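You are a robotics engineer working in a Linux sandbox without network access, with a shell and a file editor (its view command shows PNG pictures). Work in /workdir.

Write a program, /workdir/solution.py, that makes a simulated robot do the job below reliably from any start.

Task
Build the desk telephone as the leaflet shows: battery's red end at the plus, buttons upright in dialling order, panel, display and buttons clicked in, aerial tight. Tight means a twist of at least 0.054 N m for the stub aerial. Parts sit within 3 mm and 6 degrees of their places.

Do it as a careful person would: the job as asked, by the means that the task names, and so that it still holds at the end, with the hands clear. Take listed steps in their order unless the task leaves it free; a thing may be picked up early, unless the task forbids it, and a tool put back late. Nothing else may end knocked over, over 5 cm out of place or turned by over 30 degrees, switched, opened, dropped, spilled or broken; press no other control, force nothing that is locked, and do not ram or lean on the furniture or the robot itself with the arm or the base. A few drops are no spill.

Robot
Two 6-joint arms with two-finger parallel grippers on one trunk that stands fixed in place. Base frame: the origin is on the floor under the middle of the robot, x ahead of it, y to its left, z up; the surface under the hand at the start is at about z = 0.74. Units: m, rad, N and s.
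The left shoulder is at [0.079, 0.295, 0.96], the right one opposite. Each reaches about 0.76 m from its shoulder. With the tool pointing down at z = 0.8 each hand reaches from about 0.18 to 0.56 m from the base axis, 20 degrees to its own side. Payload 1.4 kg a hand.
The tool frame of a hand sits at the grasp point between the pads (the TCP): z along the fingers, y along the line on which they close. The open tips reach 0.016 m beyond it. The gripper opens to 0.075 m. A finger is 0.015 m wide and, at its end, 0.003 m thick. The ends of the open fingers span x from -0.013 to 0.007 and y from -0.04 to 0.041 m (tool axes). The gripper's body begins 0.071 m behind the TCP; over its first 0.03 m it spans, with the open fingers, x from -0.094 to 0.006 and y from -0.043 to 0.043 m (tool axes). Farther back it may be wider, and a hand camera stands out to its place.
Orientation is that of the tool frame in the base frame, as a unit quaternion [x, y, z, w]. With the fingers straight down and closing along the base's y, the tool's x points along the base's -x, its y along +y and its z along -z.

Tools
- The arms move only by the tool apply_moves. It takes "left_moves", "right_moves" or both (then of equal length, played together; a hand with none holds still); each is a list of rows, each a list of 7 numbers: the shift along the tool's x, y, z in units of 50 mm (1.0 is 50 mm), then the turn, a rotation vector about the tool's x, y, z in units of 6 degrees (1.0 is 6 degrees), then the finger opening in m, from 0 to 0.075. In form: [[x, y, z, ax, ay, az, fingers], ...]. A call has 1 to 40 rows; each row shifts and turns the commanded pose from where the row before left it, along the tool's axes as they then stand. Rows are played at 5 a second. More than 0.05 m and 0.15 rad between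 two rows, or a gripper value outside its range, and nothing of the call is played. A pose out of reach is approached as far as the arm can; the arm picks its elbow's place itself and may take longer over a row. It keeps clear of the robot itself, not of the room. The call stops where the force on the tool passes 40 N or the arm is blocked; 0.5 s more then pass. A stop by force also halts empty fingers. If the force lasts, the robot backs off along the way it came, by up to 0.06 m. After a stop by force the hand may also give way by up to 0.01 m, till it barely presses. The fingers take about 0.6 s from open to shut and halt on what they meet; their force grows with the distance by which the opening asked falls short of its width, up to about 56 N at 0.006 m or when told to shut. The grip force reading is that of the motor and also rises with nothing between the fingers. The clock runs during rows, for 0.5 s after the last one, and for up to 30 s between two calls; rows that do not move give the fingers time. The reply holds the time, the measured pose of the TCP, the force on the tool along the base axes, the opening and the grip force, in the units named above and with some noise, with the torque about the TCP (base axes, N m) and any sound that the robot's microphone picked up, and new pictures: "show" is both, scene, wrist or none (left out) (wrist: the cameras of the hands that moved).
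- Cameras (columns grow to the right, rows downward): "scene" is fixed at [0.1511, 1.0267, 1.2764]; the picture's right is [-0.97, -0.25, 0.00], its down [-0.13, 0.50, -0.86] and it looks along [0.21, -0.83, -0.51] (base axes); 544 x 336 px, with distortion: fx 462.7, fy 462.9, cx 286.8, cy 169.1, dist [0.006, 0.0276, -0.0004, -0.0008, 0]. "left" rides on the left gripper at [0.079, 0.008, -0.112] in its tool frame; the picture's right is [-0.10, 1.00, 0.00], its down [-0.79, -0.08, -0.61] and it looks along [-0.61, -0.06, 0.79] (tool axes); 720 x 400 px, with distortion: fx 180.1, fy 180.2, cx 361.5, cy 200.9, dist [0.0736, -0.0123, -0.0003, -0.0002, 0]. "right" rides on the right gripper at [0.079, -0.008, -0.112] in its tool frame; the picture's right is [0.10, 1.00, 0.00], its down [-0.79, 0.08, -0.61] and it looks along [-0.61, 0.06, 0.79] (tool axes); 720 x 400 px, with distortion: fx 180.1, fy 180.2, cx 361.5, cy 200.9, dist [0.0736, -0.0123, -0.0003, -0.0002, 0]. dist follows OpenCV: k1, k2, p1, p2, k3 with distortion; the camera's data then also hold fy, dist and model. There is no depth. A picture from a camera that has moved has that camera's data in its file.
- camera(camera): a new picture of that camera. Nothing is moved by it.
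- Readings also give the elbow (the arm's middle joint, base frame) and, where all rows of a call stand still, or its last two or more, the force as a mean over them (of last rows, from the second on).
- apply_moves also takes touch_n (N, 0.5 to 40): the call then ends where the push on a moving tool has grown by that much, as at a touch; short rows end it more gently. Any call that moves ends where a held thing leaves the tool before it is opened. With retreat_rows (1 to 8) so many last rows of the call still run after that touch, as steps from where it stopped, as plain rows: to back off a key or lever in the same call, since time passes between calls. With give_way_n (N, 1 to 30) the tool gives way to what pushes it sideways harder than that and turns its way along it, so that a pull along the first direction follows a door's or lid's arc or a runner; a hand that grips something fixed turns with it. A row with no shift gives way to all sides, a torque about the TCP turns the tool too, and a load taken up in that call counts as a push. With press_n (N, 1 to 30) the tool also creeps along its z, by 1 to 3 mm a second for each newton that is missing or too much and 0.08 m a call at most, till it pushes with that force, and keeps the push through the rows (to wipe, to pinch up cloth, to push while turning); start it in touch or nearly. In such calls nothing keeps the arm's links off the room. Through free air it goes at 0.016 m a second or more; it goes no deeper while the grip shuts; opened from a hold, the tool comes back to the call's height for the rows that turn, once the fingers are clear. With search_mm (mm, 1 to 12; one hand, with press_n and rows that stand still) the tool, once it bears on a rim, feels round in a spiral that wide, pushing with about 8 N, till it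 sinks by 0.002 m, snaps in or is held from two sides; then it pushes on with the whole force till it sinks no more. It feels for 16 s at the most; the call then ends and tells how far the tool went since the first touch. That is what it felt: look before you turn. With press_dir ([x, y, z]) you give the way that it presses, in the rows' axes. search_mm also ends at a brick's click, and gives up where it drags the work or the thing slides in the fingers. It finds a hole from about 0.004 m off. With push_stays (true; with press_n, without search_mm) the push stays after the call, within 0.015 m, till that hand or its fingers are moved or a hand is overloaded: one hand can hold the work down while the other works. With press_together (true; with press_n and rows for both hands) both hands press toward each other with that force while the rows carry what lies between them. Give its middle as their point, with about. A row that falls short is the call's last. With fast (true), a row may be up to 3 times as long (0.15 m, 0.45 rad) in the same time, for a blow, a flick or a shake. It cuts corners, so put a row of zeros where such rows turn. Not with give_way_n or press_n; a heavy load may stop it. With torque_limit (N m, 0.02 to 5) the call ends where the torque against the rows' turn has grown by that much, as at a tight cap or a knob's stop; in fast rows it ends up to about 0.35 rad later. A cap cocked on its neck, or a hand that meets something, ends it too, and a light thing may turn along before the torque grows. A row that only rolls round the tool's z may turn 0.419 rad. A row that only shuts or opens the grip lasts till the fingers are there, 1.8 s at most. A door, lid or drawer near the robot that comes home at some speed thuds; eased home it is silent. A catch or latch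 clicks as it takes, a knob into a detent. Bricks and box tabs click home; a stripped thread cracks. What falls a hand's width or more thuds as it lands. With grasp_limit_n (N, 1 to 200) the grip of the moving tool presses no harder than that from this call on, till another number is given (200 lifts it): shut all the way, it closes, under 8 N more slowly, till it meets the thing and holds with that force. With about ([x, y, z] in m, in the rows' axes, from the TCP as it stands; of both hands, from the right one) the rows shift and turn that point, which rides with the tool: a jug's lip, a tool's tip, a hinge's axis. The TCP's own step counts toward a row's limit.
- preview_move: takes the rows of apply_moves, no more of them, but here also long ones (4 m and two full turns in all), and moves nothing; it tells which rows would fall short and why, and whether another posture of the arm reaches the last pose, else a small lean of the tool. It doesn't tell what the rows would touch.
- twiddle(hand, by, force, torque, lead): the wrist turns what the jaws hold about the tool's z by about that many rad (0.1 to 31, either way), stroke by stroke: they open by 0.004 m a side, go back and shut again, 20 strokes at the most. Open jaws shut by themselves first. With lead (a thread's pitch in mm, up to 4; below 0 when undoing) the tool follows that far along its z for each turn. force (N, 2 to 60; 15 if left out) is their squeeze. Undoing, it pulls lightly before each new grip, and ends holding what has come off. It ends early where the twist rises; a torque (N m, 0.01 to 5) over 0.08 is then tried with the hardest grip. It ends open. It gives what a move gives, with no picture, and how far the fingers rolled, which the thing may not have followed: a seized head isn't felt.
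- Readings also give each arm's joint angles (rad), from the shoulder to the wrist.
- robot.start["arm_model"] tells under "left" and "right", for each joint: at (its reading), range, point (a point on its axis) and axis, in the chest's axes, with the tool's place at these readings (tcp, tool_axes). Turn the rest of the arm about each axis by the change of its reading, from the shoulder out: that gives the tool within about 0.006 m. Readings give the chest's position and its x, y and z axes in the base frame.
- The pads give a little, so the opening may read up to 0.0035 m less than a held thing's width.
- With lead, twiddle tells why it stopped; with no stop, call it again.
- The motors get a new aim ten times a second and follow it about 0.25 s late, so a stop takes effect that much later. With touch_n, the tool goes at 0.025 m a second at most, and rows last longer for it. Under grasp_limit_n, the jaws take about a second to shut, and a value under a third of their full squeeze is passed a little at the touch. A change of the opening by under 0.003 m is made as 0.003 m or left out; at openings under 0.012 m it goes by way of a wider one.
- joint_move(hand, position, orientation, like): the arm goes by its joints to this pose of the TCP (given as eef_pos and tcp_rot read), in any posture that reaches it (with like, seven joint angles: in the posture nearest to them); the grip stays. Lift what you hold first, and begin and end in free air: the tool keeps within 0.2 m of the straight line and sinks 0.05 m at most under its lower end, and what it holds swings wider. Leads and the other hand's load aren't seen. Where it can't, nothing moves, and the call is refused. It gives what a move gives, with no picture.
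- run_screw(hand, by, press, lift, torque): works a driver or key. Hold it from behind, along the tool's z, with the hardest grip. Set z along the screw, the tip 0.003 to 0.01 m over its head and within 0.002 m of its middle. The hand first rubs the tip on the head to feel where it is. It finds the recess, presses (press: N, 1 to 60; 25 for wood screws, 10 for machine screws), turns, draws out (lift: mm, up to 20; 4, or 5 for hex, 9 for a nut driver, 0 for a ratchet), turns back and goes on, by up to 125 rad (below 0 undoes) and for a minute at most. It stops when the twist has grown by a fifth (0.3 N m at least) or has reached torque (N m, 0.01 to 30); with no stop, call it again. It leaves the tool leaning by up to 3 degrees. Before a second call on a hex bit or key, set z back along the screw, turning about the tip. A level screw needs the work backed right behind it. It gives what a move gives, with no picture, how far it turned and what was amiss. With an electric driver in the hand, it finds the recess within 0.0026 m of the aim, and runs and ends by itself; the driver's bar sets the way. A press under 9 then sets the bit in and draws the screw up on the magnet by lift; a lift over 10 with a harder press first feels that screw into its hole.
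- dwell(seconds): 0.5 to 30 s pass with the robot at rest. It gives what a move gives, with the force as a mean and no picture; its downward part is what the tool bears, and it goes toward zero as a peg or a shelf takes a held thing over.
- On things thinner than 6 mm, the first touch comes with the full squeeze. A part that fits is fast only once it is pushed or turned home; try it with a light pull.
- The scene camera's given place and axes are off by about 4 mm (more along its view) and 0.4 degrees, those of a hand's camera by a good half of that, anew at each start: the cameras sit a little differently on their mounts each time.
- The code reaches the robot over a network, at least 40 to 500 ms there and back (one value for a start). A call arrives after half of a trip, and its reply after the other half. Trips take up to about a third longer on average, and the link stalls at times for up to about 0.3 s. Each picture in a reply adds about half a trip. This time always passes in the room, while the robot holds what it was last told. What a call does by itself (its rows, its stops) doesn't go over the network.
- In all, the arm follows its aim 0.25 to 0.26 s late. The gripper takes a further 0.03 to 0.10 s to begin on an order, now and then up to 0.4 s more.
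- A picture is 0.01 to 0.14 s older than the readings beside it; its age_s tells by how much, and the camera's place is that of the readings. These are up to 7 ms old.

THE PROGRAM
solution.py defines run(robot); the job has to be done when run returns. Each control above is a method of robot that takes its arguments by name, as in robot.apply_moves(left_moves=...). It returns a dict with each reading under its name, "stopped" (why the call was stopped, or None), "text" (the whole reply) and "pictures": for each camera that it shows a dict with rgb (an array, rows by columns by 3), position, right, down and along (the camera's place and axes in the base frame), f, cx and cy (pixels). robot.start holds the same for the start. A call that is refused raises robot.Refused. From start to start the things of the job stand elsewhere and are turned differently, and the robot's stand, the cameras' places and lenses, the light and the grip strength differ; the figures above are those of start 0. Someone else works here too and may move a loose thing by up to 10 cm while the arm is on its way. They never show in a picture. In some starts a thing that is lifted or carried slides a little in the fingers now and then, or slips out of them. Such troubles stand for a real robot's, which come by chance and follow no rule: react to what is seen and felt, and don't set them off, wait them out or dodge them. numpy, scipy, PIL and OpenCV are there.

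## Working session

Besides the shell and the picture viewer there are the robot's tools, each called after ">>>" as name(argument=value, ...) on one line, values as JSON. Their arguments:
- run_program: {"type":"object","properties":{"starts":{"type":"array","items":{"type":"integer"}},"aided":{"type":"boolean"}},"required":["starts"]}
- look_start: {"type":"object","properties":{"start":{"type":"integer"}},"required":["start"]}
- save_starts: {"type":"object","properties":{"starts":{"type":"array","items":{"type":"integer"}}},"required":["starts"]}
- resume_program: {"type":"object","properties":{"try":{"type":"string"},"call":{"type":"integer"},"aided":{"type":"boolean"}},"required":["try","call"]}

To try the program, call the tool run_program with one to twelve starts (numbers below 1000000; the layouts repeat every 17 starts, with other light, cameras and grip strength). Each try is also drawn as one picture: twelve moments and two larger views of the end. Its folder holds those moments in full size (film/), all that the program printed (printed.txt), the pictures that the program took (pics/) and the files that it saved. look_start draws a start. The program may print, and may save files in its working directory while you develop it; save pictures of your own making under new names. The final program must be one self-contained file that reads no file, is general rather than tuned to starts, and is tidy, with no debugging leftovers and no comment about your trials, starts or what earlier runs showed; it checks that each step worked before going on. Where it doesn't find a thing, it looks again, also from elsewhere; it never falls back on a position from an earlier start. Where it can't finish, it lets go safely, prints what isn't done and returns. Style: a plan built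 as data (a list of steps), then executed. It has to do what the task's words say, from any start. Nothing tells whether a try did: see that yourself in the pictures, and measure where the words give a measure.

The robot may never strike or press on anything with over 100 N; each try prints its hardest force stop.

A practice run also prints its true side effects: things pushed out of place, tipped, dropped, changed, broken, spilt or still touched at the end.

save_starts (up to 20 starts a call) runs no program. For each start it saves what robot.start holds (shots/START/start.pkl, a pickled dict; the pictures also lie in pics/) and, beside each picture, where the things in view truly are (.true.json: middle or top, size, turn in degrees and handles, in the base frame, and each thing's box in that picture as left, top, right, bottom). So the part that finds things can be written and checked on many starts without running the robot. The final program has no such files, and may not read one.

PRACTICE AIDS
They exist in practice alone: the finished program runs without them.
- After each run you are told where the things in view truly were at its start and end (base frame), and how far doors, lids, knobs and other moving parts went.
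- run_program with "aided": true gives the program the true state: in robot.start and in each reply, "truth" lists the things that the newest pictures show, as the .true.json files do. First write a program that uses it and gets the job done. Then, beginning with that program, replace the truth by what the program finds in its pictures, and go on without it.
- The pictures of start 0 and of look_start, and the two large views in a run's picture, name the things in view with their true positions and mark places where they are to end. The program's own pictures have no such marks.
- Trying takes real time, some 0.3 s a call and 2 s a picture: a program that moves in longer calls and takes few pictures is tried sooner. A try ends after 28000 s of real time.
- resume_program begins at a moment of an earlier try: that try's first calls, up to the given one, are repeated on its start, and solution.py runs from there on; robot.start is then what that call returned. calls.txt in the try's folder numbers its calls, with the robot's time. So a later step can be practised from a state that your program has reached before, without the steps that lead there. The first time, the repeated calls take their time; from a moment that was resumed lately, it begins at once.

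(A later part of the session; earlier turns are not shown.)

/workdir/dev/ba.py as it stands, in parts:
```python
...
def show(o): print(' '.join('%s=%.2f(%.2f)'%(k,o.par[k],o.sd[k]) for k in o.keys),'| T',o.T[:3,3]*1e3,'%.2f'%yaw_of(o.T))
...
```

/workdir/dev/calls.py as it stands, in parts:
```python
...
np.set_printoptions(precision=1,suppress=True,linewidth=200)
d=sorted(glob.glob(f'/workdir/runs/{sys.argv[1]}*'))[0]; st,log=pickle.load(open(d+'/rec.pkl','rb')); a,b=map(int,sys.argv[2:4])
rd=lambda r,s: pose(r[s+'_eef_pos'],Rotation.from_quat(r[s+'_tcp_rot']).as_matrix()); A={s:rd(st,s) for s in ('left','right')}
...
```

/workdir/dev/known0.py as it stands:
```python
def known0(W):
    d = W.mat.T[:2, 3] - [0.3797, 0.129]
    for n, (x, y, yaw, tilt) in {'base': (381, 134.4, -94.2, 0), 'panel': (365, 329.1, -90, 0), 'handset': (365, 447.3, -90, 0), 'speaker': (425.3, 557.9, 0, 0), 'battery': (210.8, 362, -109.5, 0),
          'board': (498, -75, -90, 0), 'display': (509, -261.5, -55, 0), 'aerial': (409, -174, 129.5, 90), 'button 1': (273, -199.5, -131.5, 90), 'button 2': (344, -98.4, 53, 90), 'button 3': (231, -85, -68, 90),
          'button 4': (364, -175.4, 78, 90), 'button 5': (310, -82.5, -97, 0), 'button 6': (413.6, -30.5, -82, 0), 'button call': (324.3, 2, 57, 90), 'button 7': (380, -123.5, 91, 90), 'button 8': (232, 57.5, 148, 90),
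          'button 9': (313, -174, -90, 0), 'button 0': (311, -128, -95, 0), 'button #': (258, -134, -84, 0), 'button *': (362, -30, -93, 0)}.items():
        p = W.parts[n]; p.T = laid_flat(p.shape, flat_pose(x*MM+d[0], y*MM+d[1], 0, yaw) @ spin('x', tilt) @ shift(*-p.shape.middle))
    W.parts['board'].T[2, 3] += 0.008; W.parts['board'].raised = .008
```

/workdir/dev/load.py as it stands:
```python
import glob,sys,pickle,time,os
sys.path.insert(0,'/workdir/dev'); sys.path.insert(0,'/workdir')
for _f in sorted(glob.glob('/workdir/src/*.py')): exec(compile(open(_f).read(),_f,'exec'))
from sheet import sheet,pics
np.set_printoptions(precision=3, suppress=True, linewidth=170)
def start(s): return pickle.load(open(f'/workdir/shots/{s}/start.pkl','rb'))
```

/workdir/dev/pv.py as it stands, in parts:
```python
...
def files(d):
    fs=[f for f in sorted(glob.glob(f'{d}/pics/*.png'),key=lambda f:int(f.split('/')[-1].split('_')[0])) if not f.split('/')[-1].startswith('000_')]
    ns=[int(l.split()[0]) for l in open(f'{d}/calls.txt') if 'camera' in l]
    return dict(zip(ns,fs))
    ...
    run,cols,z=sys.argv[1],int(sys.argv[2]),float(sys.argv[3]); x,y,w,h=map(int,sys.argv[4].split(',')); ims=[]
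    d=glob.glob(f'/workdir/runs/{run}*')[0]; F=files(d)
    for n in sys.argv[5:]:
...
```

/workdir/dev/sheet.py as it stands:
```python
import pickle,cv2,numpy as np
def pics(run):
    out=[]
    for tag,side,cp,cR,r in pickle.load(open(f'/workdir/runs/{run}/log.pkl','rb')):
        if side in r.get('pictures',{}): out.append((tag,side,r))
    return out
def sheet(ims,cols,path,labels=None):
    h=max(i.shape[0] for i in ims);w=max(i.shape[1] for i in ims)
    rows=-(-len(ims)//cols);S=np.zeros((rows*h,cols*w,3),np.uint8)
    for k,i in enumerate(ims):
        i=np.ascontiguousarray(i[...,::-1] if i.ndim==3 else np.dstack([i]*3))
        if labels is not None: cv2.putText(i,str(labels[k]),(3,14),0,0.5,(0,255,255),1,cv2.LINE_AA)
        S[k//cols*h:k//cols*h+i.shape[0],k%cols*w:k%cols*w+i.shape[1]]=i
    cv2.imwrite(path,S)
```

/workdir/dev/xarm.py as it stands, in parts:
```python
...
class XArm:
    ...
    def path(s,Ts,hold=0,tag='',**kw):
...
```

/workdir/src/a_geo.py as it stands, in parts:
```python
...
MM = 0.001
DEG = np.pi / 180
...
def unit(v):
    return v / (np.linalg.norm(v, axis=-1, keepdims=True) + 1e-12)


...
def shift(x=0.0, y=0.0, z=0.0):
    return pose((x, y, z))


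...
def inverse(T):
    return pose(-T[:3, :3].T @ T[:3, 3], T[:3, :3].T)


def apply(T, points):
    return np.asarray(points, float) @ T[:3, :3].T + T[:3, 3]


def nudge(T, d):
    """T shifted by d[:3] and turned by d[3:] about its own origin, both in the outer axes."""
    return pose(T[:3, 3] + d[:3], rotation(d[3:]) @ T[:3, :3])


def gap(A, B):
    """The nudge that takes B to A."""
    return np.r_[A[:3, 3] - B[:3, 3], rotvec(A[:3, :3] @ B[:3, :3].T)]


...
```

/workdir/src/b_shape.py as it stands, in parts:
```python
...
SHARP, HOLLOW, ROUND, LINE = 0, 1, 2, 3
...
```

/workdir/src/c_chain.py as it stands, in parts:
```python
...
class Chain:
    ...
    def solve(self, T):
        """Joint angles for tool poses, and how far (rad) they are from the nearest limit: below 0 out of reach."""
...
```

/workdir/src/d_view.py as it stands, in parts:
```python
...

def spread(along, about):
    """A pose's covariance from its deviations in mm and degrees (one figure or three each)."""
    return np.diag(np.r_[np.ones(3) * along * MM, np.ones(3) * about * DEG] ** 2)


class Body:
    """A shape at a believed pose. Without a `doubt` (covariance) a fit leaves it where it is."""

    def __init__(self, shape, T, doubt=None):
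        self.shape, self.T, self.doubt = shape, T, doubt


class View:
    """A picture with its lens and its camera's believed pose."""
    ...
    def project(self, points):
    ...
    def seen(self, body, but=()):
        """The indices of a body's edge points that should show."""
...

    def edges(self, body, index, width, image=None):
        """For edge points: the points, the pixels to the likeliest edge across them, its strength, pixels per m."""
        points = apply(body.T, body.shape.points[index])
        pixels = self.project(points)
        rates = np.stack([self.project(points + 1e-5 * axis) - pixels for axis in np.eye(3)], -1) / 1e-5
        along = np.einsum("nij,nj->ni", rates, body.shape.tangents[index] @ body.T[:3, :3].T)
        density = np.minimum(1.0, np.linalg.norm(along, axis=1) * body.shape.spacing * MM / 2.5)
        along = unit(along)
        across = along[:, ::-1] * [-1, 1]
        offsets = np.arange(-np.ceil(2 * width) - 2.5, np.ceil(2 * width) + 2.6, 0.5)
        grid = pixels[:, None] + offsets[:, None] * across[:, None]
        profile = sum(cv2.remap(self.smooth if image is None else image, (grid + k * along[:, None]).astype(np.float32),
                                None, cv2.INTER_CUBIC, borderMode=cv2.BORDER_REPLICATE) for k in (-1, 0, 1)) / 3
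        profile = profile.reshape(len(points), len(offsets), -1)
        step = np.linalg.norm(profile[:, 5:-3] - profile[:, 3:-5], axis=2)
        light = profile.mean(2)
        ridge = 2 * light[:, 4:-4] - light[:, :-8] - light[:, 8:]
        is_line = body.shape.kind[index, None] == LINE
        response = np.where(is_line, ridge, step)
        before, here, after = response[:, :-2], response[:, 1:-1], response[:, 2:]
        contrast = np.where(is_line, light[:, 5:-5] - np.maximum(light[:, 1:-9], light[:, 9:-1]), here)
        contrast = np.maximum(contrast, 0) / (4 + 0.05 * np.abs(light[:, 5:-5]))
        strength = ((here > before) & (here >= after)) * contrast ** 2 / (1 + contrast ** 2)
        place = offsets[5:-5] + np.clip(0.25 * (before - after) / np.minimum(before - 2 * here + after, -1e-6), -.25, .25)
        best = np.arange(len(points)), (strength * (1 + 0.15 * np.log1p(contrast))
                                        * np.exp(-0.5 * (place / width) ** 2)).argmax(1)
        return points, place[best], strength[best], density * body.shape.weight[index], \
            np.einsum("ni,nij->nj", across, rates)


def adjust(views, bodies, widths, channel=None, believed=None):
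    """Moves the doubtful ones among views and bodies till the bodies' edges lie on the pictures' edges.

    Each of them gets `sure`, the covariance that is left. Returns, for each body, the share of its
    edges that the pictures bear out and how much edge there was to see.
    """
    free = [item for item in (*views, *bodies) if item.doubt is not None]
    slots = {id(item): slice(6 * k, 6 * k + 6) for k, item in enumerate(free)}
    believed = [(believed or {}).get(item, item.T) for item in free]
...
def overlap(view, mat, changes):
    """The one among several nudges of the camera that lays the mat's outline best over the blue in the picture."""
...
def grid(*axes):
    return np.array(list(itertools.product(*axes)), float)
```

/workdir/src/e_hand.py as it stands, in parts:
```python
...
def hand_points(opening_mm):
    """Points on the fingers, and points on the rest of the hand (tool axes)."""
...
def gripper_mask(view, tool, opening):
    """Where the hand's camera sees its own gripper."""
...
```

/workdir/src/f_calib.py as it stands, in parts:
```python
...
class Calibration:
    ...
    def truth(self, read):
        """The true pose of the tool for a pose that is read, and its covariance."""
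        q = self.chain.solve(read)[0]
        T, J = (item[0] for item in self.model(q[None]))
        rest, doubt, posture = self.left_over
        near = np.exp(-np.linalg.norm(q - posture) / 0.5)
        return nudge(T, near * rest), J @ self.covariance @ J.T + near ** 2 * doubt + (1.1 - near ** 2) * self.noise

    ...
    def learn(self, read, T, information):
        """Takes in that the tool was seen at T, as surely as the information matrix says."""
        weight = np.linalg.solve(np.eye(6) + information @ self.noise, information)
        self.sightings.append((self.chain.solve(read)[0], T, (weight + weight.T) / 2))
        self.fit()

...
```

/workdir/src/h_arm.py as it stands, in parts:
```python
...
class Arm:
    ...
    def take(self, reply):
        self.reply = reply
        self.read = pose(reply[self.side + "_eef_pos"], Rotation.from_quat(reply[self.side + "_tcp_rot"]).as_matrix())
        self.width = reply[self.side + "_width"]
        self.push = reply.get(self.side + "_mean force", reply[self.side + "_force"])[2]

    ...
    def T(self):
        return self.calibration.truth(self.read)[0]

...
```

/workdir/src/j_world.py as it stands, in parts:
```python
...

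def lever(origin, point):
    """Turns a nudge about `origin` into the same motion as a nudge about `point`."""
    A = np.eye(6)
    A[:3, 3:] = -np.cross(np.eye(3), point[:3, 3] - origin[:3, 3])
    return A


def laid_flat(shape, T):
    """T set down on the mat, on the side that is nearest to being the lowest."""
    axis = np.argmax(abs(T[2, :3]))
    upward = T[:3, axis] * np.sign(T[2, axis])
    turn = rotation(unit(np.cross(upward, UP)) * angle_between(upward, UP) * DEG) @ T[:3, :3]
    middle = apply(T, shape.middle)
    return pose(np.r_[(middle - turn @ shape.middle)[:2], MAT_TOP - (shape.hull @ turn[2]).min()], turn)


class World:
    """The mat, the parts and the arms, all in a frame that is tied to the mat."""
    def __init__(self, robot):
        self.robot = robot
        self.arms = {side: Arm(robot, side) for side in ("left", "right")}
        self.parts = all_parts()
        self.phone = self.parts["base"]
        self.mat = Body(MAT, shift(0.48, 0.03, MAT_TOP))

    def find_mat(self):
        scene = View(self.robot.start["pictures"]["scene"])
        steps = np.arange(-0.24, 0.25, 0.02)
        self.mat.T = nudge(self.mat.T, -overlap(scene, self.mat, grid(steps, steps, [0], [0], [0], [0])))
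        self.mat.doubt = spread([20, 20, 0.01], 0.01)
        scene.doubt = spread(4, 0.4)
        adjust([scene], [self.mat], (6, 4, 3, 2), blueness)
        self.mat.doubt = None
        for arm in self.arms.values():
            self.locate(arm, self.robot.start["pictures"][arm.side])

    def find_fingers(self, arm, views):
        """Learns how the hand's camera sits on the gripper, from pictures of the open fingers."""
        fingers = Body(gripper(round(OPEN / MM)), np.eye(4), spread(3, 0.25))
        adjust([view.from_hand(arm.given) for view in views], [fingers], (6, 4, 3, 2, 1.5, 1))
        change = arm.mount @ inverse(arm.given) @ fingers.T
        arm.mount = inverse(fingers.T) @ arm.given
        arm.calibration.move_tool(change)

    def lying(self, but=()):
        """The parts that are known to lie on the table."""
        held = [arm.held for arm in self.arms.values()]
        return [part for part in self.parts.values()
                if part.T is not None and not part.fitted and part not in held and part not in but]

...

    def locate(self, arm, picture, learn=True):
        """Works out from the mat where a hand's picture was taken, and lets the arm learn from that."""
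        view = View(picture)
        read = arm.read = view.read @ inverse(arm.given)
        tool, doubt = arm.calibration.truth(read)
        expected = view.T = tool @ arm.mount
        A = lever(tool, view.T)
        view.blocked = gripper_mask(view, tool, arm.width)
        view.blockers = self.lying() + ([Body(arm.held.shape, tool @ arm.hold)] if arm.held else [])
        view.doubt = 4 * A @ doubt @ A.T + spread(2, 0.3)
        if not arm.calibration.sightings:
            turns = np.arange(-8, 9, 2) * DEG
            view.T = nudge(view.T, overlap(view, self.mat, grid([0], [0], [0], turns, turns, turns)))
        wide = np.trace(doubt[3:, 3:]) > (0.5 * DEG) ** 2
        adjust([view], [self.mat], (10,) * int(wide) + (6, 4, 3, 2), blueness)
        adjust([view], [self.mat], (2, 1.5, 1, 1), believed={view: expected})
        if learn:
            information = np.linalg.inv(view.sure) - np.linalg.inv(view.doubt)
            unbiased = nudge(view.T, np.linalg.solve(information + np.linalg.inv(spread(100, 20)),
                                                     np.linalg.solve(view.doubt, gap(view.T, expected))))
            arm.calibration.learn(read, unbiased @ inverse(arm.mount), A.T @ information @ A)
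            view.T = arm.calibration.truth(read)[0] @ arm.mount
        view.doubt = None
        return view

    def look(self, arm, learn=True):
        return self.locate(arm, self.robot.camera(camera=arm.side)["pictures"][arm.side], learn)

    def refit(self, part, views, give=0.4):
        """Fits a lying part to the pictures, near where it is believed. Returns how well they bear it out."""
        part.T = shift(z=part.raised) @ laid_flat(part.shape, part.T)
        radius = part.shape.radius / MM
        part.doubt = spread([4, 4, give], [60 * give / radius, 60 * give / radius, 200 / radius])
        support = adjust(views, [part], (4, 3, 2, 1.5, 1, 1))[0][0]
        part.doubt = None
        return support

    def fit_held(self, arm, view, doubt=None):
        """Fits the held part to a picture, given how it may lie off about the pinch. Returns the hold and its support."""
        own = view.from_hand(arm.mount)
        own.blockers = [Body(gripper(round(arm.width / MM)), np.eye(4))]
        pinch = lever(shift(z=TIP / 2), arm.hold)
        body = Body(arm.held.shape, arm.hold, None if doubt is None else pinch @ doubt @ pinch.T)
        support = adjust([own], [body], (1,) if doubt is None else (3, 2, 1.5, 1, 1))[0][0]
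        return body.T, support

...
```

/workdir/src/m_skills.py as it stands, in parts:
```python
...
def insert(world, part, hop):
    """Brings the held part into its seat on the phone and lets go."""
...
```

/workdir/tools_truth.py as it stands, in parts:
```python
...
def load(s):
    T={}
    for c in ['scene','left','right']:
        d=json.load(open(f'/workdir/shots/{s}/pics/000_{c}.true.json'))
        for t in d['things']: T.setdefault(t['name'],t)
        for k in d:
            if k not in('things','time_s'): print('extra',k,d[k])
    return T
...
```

>>> run_program(starts=[0])

```text
start 0: the program ran to its end; ended at 8 s after 51 calls; force stops 0; side effects: none; picture: runs/014_start0/film.png
truly, at the start (base frame, m): telephone base middle [0.381, 0.135, 0.758], turned -94.0 degrees; phone cell pack middle [0.211, 0.363, 0.752], turned -109.0 degrees; round loudspeaker middle [0.425, 0.558, 0.753], turned -55.0 degrees; main circuit board middle [0.498, -0.075, 0.759], turned -90.0 degrees; cordless handset middle [0.365, 0.448, 0.764], turned -90.0 degrees; keypad panel middle [0.365, 0.33, 0.758], turned -90.0 degrees; display unit middle [0.509, -0.261, 0.755], turned -55.0 degrees; number one button middle [0.273, -0.199, 0.753], turned -132.0 degrees; number two button middle [0.344, -0.098, 0.753], turned 53.0 degrees; number three button middle [0.231, -0.085, 0.753], turned -68.0 degrees; number four button middle [0.364, -0.175, 0.753], turned 78.0 degrees; number five button middle [0.31, -0.082, 0.754], turned -97.0 degrees; number six button middle [0.414, -0.03, 0.754], turned -82.0 degrees; call button middle [0.324, 0.002, 0.753], turned 57.0 degrees; number seven button middle [0.38, -0.123, 0.753], turned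 91.0 degrees; number eight button middle [0.232, 0.058, 0.753], turned 148.0 degrees
truly, at the end (base frame, m): telephone base middle [0.381, 0.135, 0.758], turned -94.0 degrees; phone cell pack middle [0.211, 0.363, 0.752], turned -109.0 degrees; round loudspeaker middle [0.425, 0.558, 0.753], turned -55.0 degrees; main circuit board middle [0.498, -0.075, 0.759], turned -90.0 degrees; cordless handset middle [0.365, 0.448, 0.764], turned -90.0 degrees; keypad panel middle [0.365, 0.33, 0.758], turned -90.0 degrees; display unit middle [0.509, -0.261, 0.755], turned -55.0 degrees; number one button middle [0.273, -0.199, 0.753], turned -132.0 degrees; number two button middle [0.344, -0.098, 0.753], turned 53.0 degrees; number three button middle [0.231, -0.085, 0.753], turned -68.0 degrees; number four button middle [0.364, -0.175, 0.753], turned 78.0 degrees; number five button middle [0.31, -0.082, 0.754], turned -97.0 degrees; number six button middle [0.414, -0.03, 0.754], turned -82.0 degrees; call button middle [0.324, 0.002, 0.753], turned 57.0 degrees; number seven button middle [0.38, -0.123, 0.753], turned 91.0 degrees; number eight button middle [0.232, 0.058, 0.753], turned 148.0 degrees
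left hand would fall short: row 1, 2, 3, 4, 5, 6, 7, 8, 9, 10, 11, 12, 13, 14, 15, 16, 17, 18, 19, 20, 21, 22, 23, 24, 25, 26, 27, 28, 29, 30, 31, 32, 33, 34, 35, 36, 37, 38 (row 1: the arm would meet the other arm; short by 0.163 m and 0.262 rad; no clear posture reaches the last pose from here)
calls 51 cpu 0
```

```bash
cd /workdir; cat > /tmp/p.py <<'E'
import sys; sys.path.insert(0,'/workdir/dev')
from load import *
out=pickle.load(open('runs/014_start0/prev.pkl','rb'))
for y,p,yaw,aims,room,t in out:
    m=re.search(r'row (\d+)[, \d]*\((.*)',t)
    if not m: print(y,p,yaw,'ok',t[:60]); continue
    k=int(m.group(1))-1; T=aims[k]; f,b=hand_points(40); P=apply(T,np.vstack([f,b])); low=P[P[:,2]<0.865]
    d=np.linalg.norm(np.maximum(0,np.c_[P[:,0]-.16,0*P[:,0],P[:,2]-.857]+0)+np.c_[0*P[:,0],np.maximum(0,.797-P[:,2]),0*P[:,0]],axis=1).min()
    print(y,p,yaw,'row',k,'x %.3f room %.2f dist %.3f'%(T[0,3],room[k],d),m.group(2)[7:70])
E
python /tmp/p.py
```

```text
-0.1 0 60 row 0 x 0.330 room 0.08 dist 0.155 the arm would meet the other arm; short by 0.163 m and 0.262 ra
-0.1 -25 60 row 0 x 0.330 room 0.08 dist 0.155 the arm would meet the other arm; short by 0.163 m and 0.262 ra
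0.1 0 -150 row 1 x 0.330 room 0.20 dist 0.082 the arm would meet the other arm; short by 0.046 m and 1.204 ra
0.1 0 -120 row 1 x 0.330 room 0.68 dist 0.097 the arm would meet the other arm; short by 0.032 m and 0.663 ra
0.1 0 -90 row 24 x 0.220 room 0.81 dist 0.014  the arm would meet the robot's body; short by 0.007 m and 0.0 
0.1 0 -60 row 25 x 0.215 room 0.83 dist 0.012  the arm would meet the robot's body; short by 0.006 m and 0.0 
0.1 0 -30 row 29 x 0.195 room 0.76 dist 0.006  the arm would meet the robot's body; short by 0.005 m and 0.0 
0.1 0 0 row 35 x 0.165 room 0.62 dist 0.000  the arm would meet the robot's body; short by 0.006 m and 0.0 
0.1 0 30 row 29 x 0.195 room 0.62 dist 0.006  the arm would meet the robot's body; short by 0.004 m and 0.0 
0.1 0 60 row 25 x 0.215 room 0.27 dist 0.012  the arm would meet the robot's body; short by 0.005 m and 0.0 
0.1 -25 -150 row 1 x 0.330 room 0.40 dist 0.050 the arm would meet the other arm; short by 0.048 m and 1.326 ra
0.1 -25 -120 row 1 x 0.330 room 0.55 dist 0.075 the arm would meet the other arm; short by 0.049 m and 1.1 rad;
0.1 -25 -90 row 1 x 0.330 room 0.27 dist 0.124 the arm would meet the other arm; short by 0.045 m and 0.82 rad
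0.1 -25 -60 row 1 x 0.330 room 0.08 dist 0.144 the arm would meet the other arm; short by 0.024 m and 0.332 ra
0.1 -25 -30 row 32 x 0.180 room 0.62 dist 0.007  the arm would meet the robot's body; short by 0.005 m and 0.0 
0.1 -25 0 row 37 x 0.155 room 0.82 dist 0.001  the arm would meet the robot's body; short by 0.006 m and 0.0 
0.1 -25 30 row 32 x 0.180 room 0.71 dist 0.007  the arm would meet the robot's body; short by 0.005 m and 0.0 
0.1 -25 60 row 27 x 0.205 room 0.50 dist 0.014  the arm would meet the robot's body; short by 0.004 m and 0.0 
0.1 -25 90 row 21 x 0.235 room -0.03 dist 0.029  joint 6 at its end (1 is at the shoulder); short by 0.006 m an
0.1 25 -120 row 20 x 0.240 room 0.65 dist 0.013  the arm would meet the robot's body; short by 0.005 m and 0.0 
0.1 25 -90 row 24 x 0.220 room 0.45 dist 0.014  the arm would meet the robot's body; short by 0.007 m and 0.0 
0.1 25 -60 row 22 x 0.230 room 0.42 dist 0.000  the arm would meet the robot's body; short by 0.007 m and 0.0 
0.1 25 -30 row 11 x 0.285 room 0.58 dist 0.000  the arm would meet the robot's body; short by 0.004 m and 0.0 
0.1 25 0 row 8 x 0.300 room 0.69 dist 0.000 the arm would meet the robot's body; short by 0.008 m and 0.0 r
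0.1 25 30 row 9 x 0.295 room 0.76 dist 0.000  the arm would meet the robot's body; short by 0.003 m and 0.0 
0.1 25 60 row 18 x 0.250 room 0.06 dist 0.000  the arm would meet the robot's body; short by 0.004 m and 0.0 
0.35 0 -90 row 24 x 0.220 room 0.26 dist 0.014  the arm would meet the robot's body; short by 0.007 m and 0.0 
0.35 0 -60 row 25 x 0.215 room 0.33 dist 0.012  the arm would meet the robot's body; short by 0.006 m and 0.0 
0.35 0 -30 row 29 x 0.195 room 0.32 dist 0.006  the arm would meet the robot's body; short by 0.005 m and 0.0 
0.35 0 0 row 31 x 0.185 room 0.33 dist 0.016  the arm would meet the robot's body; short by 0.007 m and 0.0 
0.35 0 30 row 29 x 0.195 room 0.37 dist 0.006  the arm would meet the robot's body; short by 0.004 m and 0.0 
0.35 0 60 row 25 x 0.215 room 0.41 dist 0.012  the arm would meet the robot's body; short by 0.005 m and 0.0 
0.35 0 90 row 24 x 0.220 room 0.36 dist 0.014  the arm would meet the robot's body; short by 0.007 m and 0.0 
0.35 0 120 row 16 x 0.260 room 0.41 dist 0.013  the arm would meet the robot's body; short by 0.004 m and 0.0 
0.35 -25 -120 row 14 x 0.270 room 0.20 dist 0.007  the arm would meet the robot's body; short by 0.004 m and 0.0 
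0.35 -25 -90 row 24 x 0.220 room 0.32 dist 0.014  the arm would meet the robot's body; short by 0.007 m and 0.0 
0.35 -25 -60 row 27 x 0.205 room 0.50 dist 0.014  the arm would meet the robot's body; short by 0.004 m and 0.0 
0.35 -25 -30 row 32 x 0.180 room 0.57 dist 0.007  the arm would meet the robot's body; short by 0.005 m and 0.0 
0.35 -25 0 row 37 x 0.155 room 0.56 dist 0.001  the arm would meet the robot's body; short by 0.006 m and 0.0 
0.35 -25 30 row 32 x 0.180 room 0.69 dist 0.007  the arm would meet the robot's body; short by 0.005 m and 0.0 
0.35 -25 60 row 27 x 0.205 room 0.71 dist 0.014  the arm would meet the robot's body; short by 0.004 m and 0.0 
0.35 -25 90 row 24 x 0.220 room 0.60 dist 0.014  the arm would meet the robot's body; short by 0.007 m and 0.0 
0.35 -25 120 row 15 x 0.265 room 0.46 dist 0.002  the arm would meet the robot's body; short by 0.007 m and 0.0 
0.35 25 -90 row 24 x 0.220 room -0.02 dist 0.014  the arm would meet the robot's body; short by 0.007 m and 0.0 
0.35 25 -60 row 22 x 0.230 room 0.31 dist 0.000  the arm would meet the robot's body; short by 0.005 m and 0.0 
0.35 25 -30 row 11 x 0.285 room 0.37 dist 0.000  the arm would meet the robot's body; short by 0.004 m and 0.0 
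0.35 25 0 row 8 x 0.300 room 0.35 dist 0.000 the arm would meet the robot's body; short by 0.008 m and 0.0 r
0.35 25 30 row 10 x 0.290 room 0.32 dist 0.000  the arm would meet the robot's body; short by 0.007 m and 0.0 
0.35 25 60 row 18 x 0.250 room 0.25 dist 0.000  the arm would meet the robot's body; short by 0.004 m and 0.0 
0.35 25 90 row 24 x 0.220 room 0.26 dist 0.014  the arm would meet the robot's body; short by 0.007 m and 0.0 
0.35 25 120 row 20 x 0.240 room 0.05 dist 0.013  the arm would meet the robot's body; short by 0.005 m and 0.0 
```

```bash
cd /workdir; python - <<'E'
import re
p='src/d_view.py'; s=open(p).read()
a=s.index('    def edges(self, body'); b=s.index('def adjust(')
s=s[:a]+'''    def profiles(self, body, index, reach, image=None):
        """Looks across a body's edges, `reach` pixels to either side, in half pixels."""
        points = apply(body.T, body.shape.points[index])
        pixels = self.project(points)
        rates = np.stack([self.project(points + 1e-5 * axis) - pixels for axis in np.eye(3)], -1) / 1e-5
        along = np.einsum("nij,nj->ni", rates, body.shape.tangents[index] @ body.T[:3, :3].T)
        density = np.minimum(1.0, np.linalg.norm(along, axis=1) * body.shape.spacing * MM / 2.5)
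        along = unit(along)
        across = along[:, ::-1] * [-1, 1]
        offsets = np.arange(-np.ceil(reach) - 2.5, np.ceil(reach) + 2.6, 0.5)
        spots = pixels[:, None] + offsets[:, None] * across[:, None]
        profile = sum(cv2.remap(self.smooth if image is None else image, (spots + k * along[:, None]).astype(np.float32),
                                None, cv2.INTER_CUBIC, borderMode=cv2.BORDER_REPLICATE) for k in (-1, 0, 1)) / 3
        profile = profile.reshape(len(points), len(offsets), -1)
        step = np.linalg.norm(profile[:, 5:-3] - profile[:, 3:-5], axis=2)
        light = profile.mean(2)
        ridge = 2 * light[:, 4:-4] - light[:, :-8] - light[:, 8:]
        is_line = body.shape.kind[index, None] == LINE
        response = np.where(is_line, ridge, step)
        before, here, after = response[:, :-2], response[:, 1:-1], response[:, 2:]
        contrast = np.where(is_line, light[:, 5:-5] - np.maximum(light[:, 1:-9], light[:, 9:-1]), here)
        contrast = np.maximum(contrast, 0) / (4 + 0.05 * np.abs(light[:, 5:-5]))
        strength = ((here > before) & (here >= after)) * contrast ** 2 / (1 + contrast ** 2)
        place = offsets[5:-5] + np.clip(0.25 * (before - after) / np.minimum(before - 2 * here + after, -1e-6), -.25, .25)
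        return Profiles(points, density * body.shape.weight[index], np.einsum("ni,nij->nj", across, rates), place,
                        strength, contrast)

    def edges(self, body, index, width, image=None):
        """For edge points: the points, the pixels to the likeliest edge across them, its strength, their shares
        and the pixels across per metre."""
        found = self.profiles(body, index, 2 * width, image)
        best = np.arange(len(index)), (found.strength * (1 + 0.15 * np.log1p(found.contrast))
                                       * np.exp(-0.5 * (found.place / width) ** 2)).argmax(1)
        return found.points, found.place[best], found.strength[best], found.share, found.rate


def snap(views, body, reach):
    """The level nudge, up to `reach` mm, that lays most of a body's edges on the pictures' edges.

    Also returns by how much that raises their share, and how much edge there was to see.
    """
    steps = np.linspace(-1, 1, 2 * int(reach) + 1) * reach * MM
    changes = grid(steps, steps, [0], [0], [0], steps[1:-1] / body.shape.radius)
    scores, amount = np.zeros(len(changes)), 1e-6
    for view in views:
        index = view.seen(body)
        if len(index):
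            found = view.profiles(body, index, 2.5 * reach)
            soft = grey_dilation(found.strength - 1, structure=-0.2 * np.arange(-2, 3)[None] ** 2 * 0.75) + 1
            soft = np.pad(np.minimum(soft, grey_dilation(found.strength, size=(1, 5))), ((0, 0), (1, 1)))
            moves = np.c_[found.rate, np.cross(found.points - apply(body.T, body.shape.middle), found.rate)] @ changes.T
            columns = np.clip(np.rint(2 * moves) + soft.shape[1] // 2, 0, soft.shape[1] - 1).astype(int)
            scores, amount = scores + found.share @ np.take_along_axis(soft, columns, 1), amount + found.share.sum()
    distances = np.hypot(np.linalg.norm(changes[:, :2], axis=1), changes[:, 5] * body.shape.radius) / (reach * MM)
    best = np.argmax(scores / amount - 0.05 * distances)
    change = lever(body.T @ shift(*body.shape.middle), body.T) @ changes[best]
    return change, (scores[best] - scores[distances * reach < 1.1].max()) / amount, amount


'''+s[b:]
s=s.replace('''class Body:''','''def lever(origin, point):
    """Turns a nudge about `origin` into the same motion as a nudge about `point`."""
    A = np.eye(6)
    A[:3, 3:] = -np.cross(np.eye(3), point[:3, 3] - origin[:3, 3])
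    return A


class Body:''',1)
s=s.replace('''def spread(along''','''Profiles = collections.namedtuple("Profiles", "points share rate place strength contrast")


def spread(along''',1)
s=s.replace('''            soft = grey_dilation(found.strength - 1, structure=-0.2 * np.arange(-2, 3)[None] ** 2 * 0.75) + 1
            soft = np.pad(np.minimum(soft, grey_dilation(found.strength, size=(1, 5))), ((0, 0), (1, 1)))
''','''            soft = np.pad(found.strength, ((0, 0), (3, 3)))
            soft = np.max([np.roll(soft, k, axis=1) * np.exp(-0.2 * k * k) for k in range(-2, 3)], axis=0)
''')
open(p,'w').write(s)
p='src/j_world.py'; s=open(p).read()
a=s.index('def lever('); b=s.index('def laid_flat'); s=s[:a]+s[b:]
a=s.index('    def locate('); b=s.index('    def fit_held(')
s=s[:a]+'''    def locate(self, arm, picture, learn=True):
        """Works out from the mat and the phone where a hand's picture was taken, and lets the arm learn from that."""
        view = View(picture)
        read = arm.read = view.read @ inverse(arm.given)
        tool, doubt = arm.calibration.truth(read)
        expected = view.T = tool @ arm.mount
        A = lever(tool, view.T)
        view.blocked = gripper_mask(view, tool, arm.width)
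        view.blockers = self.lying() + ([Body(arm.held.shape, tool @ arm.hold)] if arm.held else [])
        view.doubt = 4 * A @ doubt @ A.T + spread(2, 0.3)
        if not arm.calibration.sightings:
            turns = np.arange(-8, 9, 2) * DEG
            view.T = nudge(view.T, overlap(view, self.mat, grid([0], [0], [0], turns, turns, turns)))
        wide = np.trace(doubt[3:, 3:]) > (0.5 * DEG) ** 2
        adjust([view], [self.mat], (10,) * int(wide) + (6, 4, 3, 2), blueness)
        adjust([view], [self.mat], (2, 1.5, 1, 1), believed={view: expected})
        phone = self.sight_phone(view, expected)
        fitted = view.T
        if learn:
            information = np.linalg.inv(view.sure) - np.linalg.inv(view.doubt)
            unbiased = nudge(view.T, np.linalg.solve(information + np.linalg.inv(spread(100, 20)),
                                                     np.linalg.solve(view.doubt, gap(view.T, expected))))
            arm.calibration.learn(read, unbiased @ inverse(arm.mount), A.T @ information @ A)
            view.T = arm.calibration.truth(read)[0] @ arm.mount
        if phone:
            self.phone.T, self.phone_doubt = view.T @ inverse(fitted) @ phone.T, phone.sure
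        view.doubt = None
        return view

    def sight_phone(self, view, expected):
        """Fits a picture to the mat and the phone at once. Returns the phone as seen, or None if it doesn't show."""
        view.phone_support = None
        if self.phone not in self.lying():
            return None
        believed = laid_flat(self.phone.shape, self.phone.T)
        planar = np.diag([1.0, 1, 0, 0, 0, 1])
        phone = Body(self.phone.shape, believed, planar @ self.phone_doubt @ planar + spread(0.3, [0.15, 0.15, 0.1]))
        trial = copy.copy(view)
        trial.blockers = [body for body in view.blockers if body is not self.phone]
        change, gain, amount = snap([trial], phone, 7)
        if amount < 60:
            return None
        if gain > 0.03:
            phone.T = nudge(believed, change)
            A = lever(view.T, phone.T)
            if change @ np.linalg.solve(phone.doubt + A @ view.sure @ A.T, change) > 12:
                phone.doubt = phone.doubt + spread([5, 5, 0], [0, 0, 3])
        view.phone_support = adjust([trial], [self.mat, phone], (2, 2, 1.5, 1, 1),
                                    believed={trial: expected, phone: believed})[0][1]
        note('      phone %.2f n %.0f gain %.2f' % (view.phone_support, amount, gain), mmdeg(change)[[0, 1, 5]], mmdeg(gap(phone.T, believed)), 'cam', mmdeg(gap(trial.T, expected)))  #D
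        if view.phone_support < 0.35:
            return None
        view.T, view.sure = trial.T, trial.sure
        return phone

    def look(self, arm, learn=True):
        return self.locate(arm, self.robot.camera(camera=arm.side)["pictures"][arm.side], learn)

    def refit(self, part, views, give=0.4):
        """Fits a lying part to the pictures, near where it is believed. Returns how well they bear it out."""
        part.T = shift(z=part.raised) @ laid_flat(part.shape, part.T)
        part.T = nudge(part.T, snap(views, part, 6)[0])
        radius = part.shape.radius / MM
        part.doubt = spread([4, 4, give], [60 * give / radius, 60 * give / radius, 200 / radius])
        support = adjust(views, [part], (2, 2, 1.5, 1, 1))[0][0]
        part.doubt = None
        return support

'''+s[b:]
s=s.replace('''        self.phone = self.parts["base"]
''','''        self.phone, self.phone_doubt = self.parts["base"], spread(5, 3)
''')
open(p,'w').write(s)
E
cat > /tmp/t.py <<'E'
# open-loop replay: feeds the pictures of a recorded run to the present library, taking holds from the old run
import sys; sys.path.insert(0,'/workdir/dev')
from snap import snap as snaprun
from load import *
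from pv import files
run=sys.argv[1]; m,S=snaprun(run); d=glob.glob(f'runs/{run}*')[0]; st,log=pickle.load(open(d+'/rec.pkl','rb')); F=files(d)
class R: start=st
cur=[0]
def note(*a): print('#%d'%cur[0],*a)
def mmdeg(d): return (np.asarray(d)/np.repeat([MM,DEG],3)).round(1)
W=World(R); W.find_mat(); exec(open('dev/known0.py').read()); known0(W); ks=sorted(S); vs={'left':[View(st['pictures']['left'])],'right':[View(st['pictures']['right'])]}
t=time.time()
for n in ks:
    if n not in F or n>int(sys.argv[2]): continue
    s=S[n]; arm=W.arms[s.side]; cur[0]=n; p=dict(log[n-1][2]['pictures'][s.side]); p['rgb']=cv2.imread(F[n])[...,::-1].copy()
    for k,q in W.parts.items():
        if k!='base': q.T=s.T[k]
    W.phone.shape=s.shape['base']; nfit=len(s.shape['base'].corners)
    arm.held=s.held and W.parts[s.held]; arm.hold=s.hold; arm.width=s.width
    for k,q in W.parts.items():
        if k!='base' and np.linalg.norm(q.T[:3,3]-(s.T['base']@q.seat)[:3,3])<.008 and q is not arm.held: q.fitted=True
    prev=[l for l in log[:n-1] if l[0]!='camera'][-1][2]
    v=W.locate(arm,p,prev.get(s.side+'_mean force',[0,0,0])[2]<3); vs[s.side].append(v)
    if len(vs[s.side])==3: W.find_fingers(arm,vs[s.side])
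print(time.time()-t)
E
python /tmp/t.py 013_start0 230 | cut -c1-170
```

```text
Traceback (most recent call last):
  File "/tmp/t.py", line 23, in <module>
    v=W.locate(arm,p,prev.get(s.side+'_mean force',[0,0,0])[2]<3); vs[s.side].append(v)
  File "/workdir/src/j_world.py", line 76, in locate
    phone = self.sight_phone(view, expected)
  File "/workdir/src/j_world.py", line 109, in sight_phone
    note('      phone %.2f n %.0f gain %.2f' % (view.phone_support, amount, gain), mmdeg(change)[[0, 1, 5]], mmdeg(gap(phone.T, believed)), 'cam', mmdeg(gap(trial.T, expected)))  #D
    ^^^^
NameError: name 'note' is not defined. Did you mean: 'None'?
```

```bash
cd /workdir; cat >> dev/load.py <<'E'
TAG=['']; QUIET=[False]
def note(*a):
    if not QUIET[0]: print(TAG[0],*a)
def mmdeg(d): return (np.asarray(d)/np.repeat([MM,DEG],3)).round(1)
E
sed -i '/^def note/d;/^def mmdeg/d;s/cur\[0\]=n;/TAG[0]="#%d %s %s"%(n,s.side[0],s.held);/' /tmp/t.py; python /tmp/t.py 013_start0 230 | cut -c1-170
```

```text
#3 r None       phone 0.57 n 782 gain 0.00 [0. 0. 0.] [-0.4 -1.3  0.2  0.1 -0.  -0. ] cam [ 3.1  1.4  0.6  0.1  0.2 -0.2]
#5 r None       phone 0.62 n 456 gain 0.00 [0. 1. 0.] [0.1 0.4 0.2 0.1 0.  0. ] cam [ 0.4  0.9  0.4  0.1 -0.1  0.1]
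#8 l None       phone 0.73 n 977 gain 0.22 [3. 5. 0.] [ 0.8  0.8 -0.  -0.   0.   0. ] cam [ 7.7 -7.  -0.3 -1.   0.4  0.1]
#10 l None       phone 0.74 n 866 gain 0.10 [0. 2. 0.] [-0.8 -0.   0.4  0.   0.1  0. ] cam [ 2.6 -2.9 -0.1  0.1 -0.  -0.1]
#19 l speaker       phone 0.79 n 593 gain 0.00 [1. 0. 0.] [ 0.1  0.   0.1  0.  -0.1  0. ] cam [ 1.2 -0.2 -1.   0.   0.2  0. ]
#21 l speaker       phone 0.79 n 606 gain 0.00 [0. 1. 0.] [ 0.   0.   0.2  0.  -0.  -0. ] cam [-0.4 -0.7 -0.   0.   0.  -0.2]
#25 l speaker       phone 0.78 n 599 gain 0.00 [ 0. -1.  0.] [ 0.  -0.1  0.1  0.  -0.  -0. ] cam [ 0.9  1.1  0.3 -0.  -0.   0.2]
#27 l speaker       phone 0.79 n 602 gain 0.00 [ 0. -1.  0.] [ 0.  -0.1  0.2  0.  -0.  -0. ] cam [ 0.7  0.9  0.1 -0.  -0.   0.1]
#30 l None       phone 0.75 n 725 gain 0.03 [ 1.   1.  -0.4] [0.1 0.5 0.2 0.  0.  0. ] cam [ 1.  -0.  -1.4 -0.2 -0.3  0. ]
#32 l None       phone 0.78 n 155 gain 0.00 [ 0. -1.  0.] [-0.1 -1.1  0.1 -0.1  0.  -0. ] cam [ 1.7 -0.2 -1.3 -0.1 -0.1  0.1]
#36 l battery       phone 0.80 n 203 gain 0.00 [0. 0. 0.] [-0.   0.   0.1 -0.1 -0.  -0. ] cam [ 0.3  0.   0.1  0.  -0.1 -0.1]
#39 l battery       phone 0.79 n 642 gain 0.00 [0. 1. 0.] [-0.1  0.4  0.3 -0.  -0.1  0. ] cam [ 0.7  0.4 -0.6  0.1 -0.3 -0. ]
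#41 l battery       phone 0.78 n 612 gain 0.00 [0. 0. 0.] [ 0.   0.2  0.3 -0.  -0.1 -0. ] cam [-0.1  0.5 -0.3  0.  -0.1  0.1]
#44 l battery       phone 0.77 n 602 gain 0.00 [0. 0. 0.] [-0.   0.1  0.3 -0.1 -0.1 -0. ] cam [-0.   0.2  1.  -0.1  0.   0. ]
#46 l battery       phone 0.77 n 599 gain 0.00 [0. 0. 0.] [ 0.   0.1  0.3 -0.1 -0.1 -0. ] cam [ 0.1  0.3  0.7 -0.   0.   0. ]
#49 l None       phone 0.74 n 714 gain 0.00 [0. 1. 0.] [ 0.   0.2  0.4 -0.1 -0.1 -0. ] cam [ 0.9 -0.8 -2.2 -0.3 -0.4 -0. ]
#52 r None       phone 0.62 n 190 gain 0.01 [ 1.  -0.  -0.4] [ 0.1  0.  -0.   0.1 -0.   0. ] cam [-1.1  0.7 -0.7  0.1  0.5  0.2]
#56 r board       phone 0.62 n 112 gain 0.06 [ 1.  -5.   0.4] [ 0.8 -3.6 -0.  -0.  -0.  -0.8] cam [ 1.   1.3 -1.4  0.1  0.  -0.1]
#59 r board       phone 0.74 n 860 gain 0.29 [-1.   5.   0.9] [-0.6  2.1  0.2  0.   0.   0.8] cam [ 1.1 -2.9 -0.3 -0.2  0.   0.1]
#61 r board       phone 0.75 n 795 gain 0.00 [0. 0. 0.] [-0.   0.   0.2 -0.   0.   0. ] cam [-0.2 -0.   0.4 -0.  -0.   0. ]
#67 r board       phone 0.74 n 786 gain -0.01 [0. 0. 0.] [-0.1  0.1  0.2 -0.   0.   0. ] cam [ 0.6 -0.3 -0.2 -0.   0.  -0. ]
#72 r board       phone 0.73 n 772 gain 0.00 [0. 0. 0.] [ 0.  -0.   0.2 -0.   0.   0. ] cam [-0.3  0.  -0.5 -0.   0.   0. ]
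#75 r None       phone 0.74 n 1000 gain 0.00 [0. 0. 0.] [-0.1 -0.1  0.2 -0.   0.1  0. ] cam [ 0.8  0.2 -1.8  0.2 -0.4 -0.1]
#86 l panel       phone 0.68 n 247 gain 0.00 [1. 0. 0.] [ 0.2 -0.   0.1 -0.   0.  -0. ] cam [-0.1  0.2 -0.3 -0.1 -0.1 -0.2]
#88 l panel       phone 0.65 n 266 gain 0.15 [ 0.  -2.  -0.4] [ 0.2 -1.4  0.1 -0.   0.1 -0.1] cam [ 0.8  0.4 -0.   0.   0.2  0.2]
#91 l panel       phone 0.69 n 256 gain 0.00 [1. 0. 0.] [ 0.1  0.1  0.1 -0.   0.1  0. ] cam [-0.2 -0.2  1.4 -0.  -0.   0. ]
#94 l panel       phone 0.66 n 263 gain 0.00 [1. 0. 0.] [ 0.1 -0.   0.1 -0.   0.   0. ] cam [ 0.2  0.1 -0.4  0.   0.1  0. ]
#99 l panel       phone 0.69 n 259 gain 0.00 [1. 0. 0.] [ 0.   0.   0.  -0.   0.1  0. ] cam [ 0.1 -0.1  1.5 -0.  -0.1  0. ]
#102 l panel       phone 0.66 n 254 gain 0.01 [1.  0.  0.4] [ 0.   0.   0.  -0.   0.1 -0. ] cam [ 0.5 -0.1  0.3 -0.   0.  -0. ]
#108 l panel       phone 0.67 n 244 gain 0.14 [1. 1. 0.] [ 0.1  0.3  0.1 -0.   0.1  0. ] cam [-0.5 -1.1  1.3 -0.  -0.  -0.2]
#111 l panel       phone 0.66 n 253 gain 0.10 [1.  1.  0.4] [-0.1  1.2  0.  -0.   0.1 -0. ] cam [-0.6 -0.4 -0.1  0.   0.  -0.3]
#116 l panel       phone 0.70 n 236 gain 0.22 [ 1. -2.  0.] [-0.1 -0.8  0.  -0.   0.1 -0. ] cam [ 0.4  1.1  1.3  0.1 -0.1  0.2]
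#119 l panel       phone 0.69 n 240 gain 0.01 [ 0.  -1.  -0.4] [-0.  -0.4  0.1 -0.   0.1 -0. ] cam [ 0.6  0.9 -0.3 -0.   0.   0.2]
#123 l panel       phone 0.70 n 243 gain 0.15 [1. 1. 0.] [ 0.1  0.1  0.  -0.   0.1  0. ] cam [-0.2 -0.4  1.2 -0.   0.  -0. ]
4.768827438354492
```

```bash
cd /workdir; python - <<'E'
import pickle
st,log=pickle.load(open('runs/013_start34/rec.pkl','rb'))
print([ (k,v) for k,v in log[134][2].items() if k not in('text','pictures')])
import collections
print(collections.Counter(l for n,kw,r in log for l in r.get('text','').split('\n') if not l.startswith(('t:','left','right','chest'))))
E
grep -n -A30 "take button 5" runs/013_start34/notes.txt | cut -c1-170 | head -24
```

```text
[('stopped', None), ('t', 208.6), ('left_eef_pos', [0.4371, 0.1016, 0.7936]), ('left_tcp_rot', [0.743, 0.669, -0.003, 0.036]), ('left_force', [1.4, -1.5, 20.2]), ('left_mean force', [1.82, -1.97, 20.8]), ('left_wrist_torque', [-0.17, 0.85, 0.17]), ('left_width', 0.0392), ('left_grip_force', 55.8), ('left_joint angles', [0.567, 0.768, 0.0, 1.513, 0.794, 1.546, -1.108]), ('left_elbow', [0.231, 0.1909, 1.15]), ('right_eef_pos', [0.2444, -0.304, 0.9988]), ('right_tcp_rot', [0.003, 1.0, 0.012, 0.019]), ('right_force', [-0.5, 0.1, 0.7]), ('right_mean force', [0.4, -0.15, -0.31]), ('right_wrist_torque', [0.03, -0.05, 0.04]), ('right_width', 0.0337), ('right_grip_force', 0.0), ('right_joint angles', [-0.038, -0.199, 0.0, 1.923, 1.379, 1.545, -0.031]), ('right_elbow', [0.0281, -0.2991, 1.2191]), ("left joints allow a turn about the tool's z of", [0.873, -3.316]), ('chest position', [-0.0001, -0.0002, 0.96]), ('chest axes', [[1.0, 0.0, 0.0003], [0.0, 1.0, 0.0001], [-0.0003, -0.0001, 1.0]]), ('heard', 'snap')]
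Counter({'taken': 93, 'heard: snap': 6})
113:#196  take button 5 left lean 0 sup 0.88 [ 0.  -1.1 -0.  -0.6 -2.3  0.4]
114-#200    grip [ 0.8 -0.7  0.4 -0.1  0.5 -0.4] w 19.0 sup 0.73 [ 0.7  0.2  0.  -0.  -0.2 -0. ] sz 0.48
115-#203       held 0.72 -> 0.78 [-0.2  0.  -0.3 -0.  -1.5  0.1]
116-#203     sight phone 0.57 [-0.6 -0.2 -0.1  0.2 -0.4 -0. ] off [ 1.6  3.5 19.8  0.3  0.9  0.5] push -1.4
117-#205       held 0.78 -> 0.82 [-0.1  0.  -0.1 -0.  -1.2  0.1]
118-#205     sight phone 0.58 [-0.1 -0.1 -0.  -0.   0.   0. ] off [-0.2 -1.4 13.9 -0.1  0.1 -0.3] push -0.34
119-#208     settled in 3 [ 0.5 -0.1  0.1 -0.4 -0.4 -0.1]
120-#209     kin [ 0.5  0.6  2.3 -0.3 -0.1 -0.2] 
121-#210       held 0.64 -> 0.78 [-1.  -0.1  0.4  0.  -3.1 -0. ]
122-#210     sight phone 0.56 [ 0.4  0.3 -0.1 -0.1 -0.   0. ] off [ 1.  -0.4  2.8 -0.5 -3.2 -0.3] push 3.33
123-#211       press 4.0 [-2.41, 1.38, 6.95] [380.  122.1 796.8] heard: snap
124-#212       press 8.0 [2.11, -0.58, 15.07] [379.5 122.2 796.2] 
125-#213       press 12.0 [2.74, -0.61, 22.6] [378.4 122.4 794.9] 
126-#214       press 15.1 [1.12, 0.52, 25.65] [377.8 122.  794.1] 
127-#215       press 17.2 [0.66, 0.99, 27.55] [376.7 122.4 793.6] 
128-#216       press 18.8 [2.03, 0.78, 29.04] [375.8 122.7 791.9] 
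129-#217       press 20.3 [2.25, 0.66, 29.48] [375.7 123.2 791.2] 
130-#218       press 21.8 [3.14, 0.24, 32.23] [374.7 123.5 789.3] 
131-#220       held 0.67 -> 0.69 [ 0.4 -0.1 -0.3  0.   0.7 -0. ]
132-#220     sight phone 0.58 [-0.1 -0.6 -0.   0.   0.   0. ] off [ 0.8 -0.2  0.1 -1.  -2.8 -0.9] push 3.3
133-#223    done 0.57 seated 0.77 free 0.91 [-0.2  0.3  1.8  0.1 -3.  -0.4]
134-#225  take button 6 left lean 1 sup 0.86 [ 1.6 -1.7  0.1  0.1 -2.4  0.3]
135-#233    grip [ 0.5 -0.1 -0.5  0.2 -0.   0.2] w 18.9 sup 0.68 [ 0.1  0.   0.   0.  -0.1  0. ] sz 0.53
136-#236       held 0.62 -> 0.64 [-0.3  0.   0.  -0.  -1.2  0.1]
```

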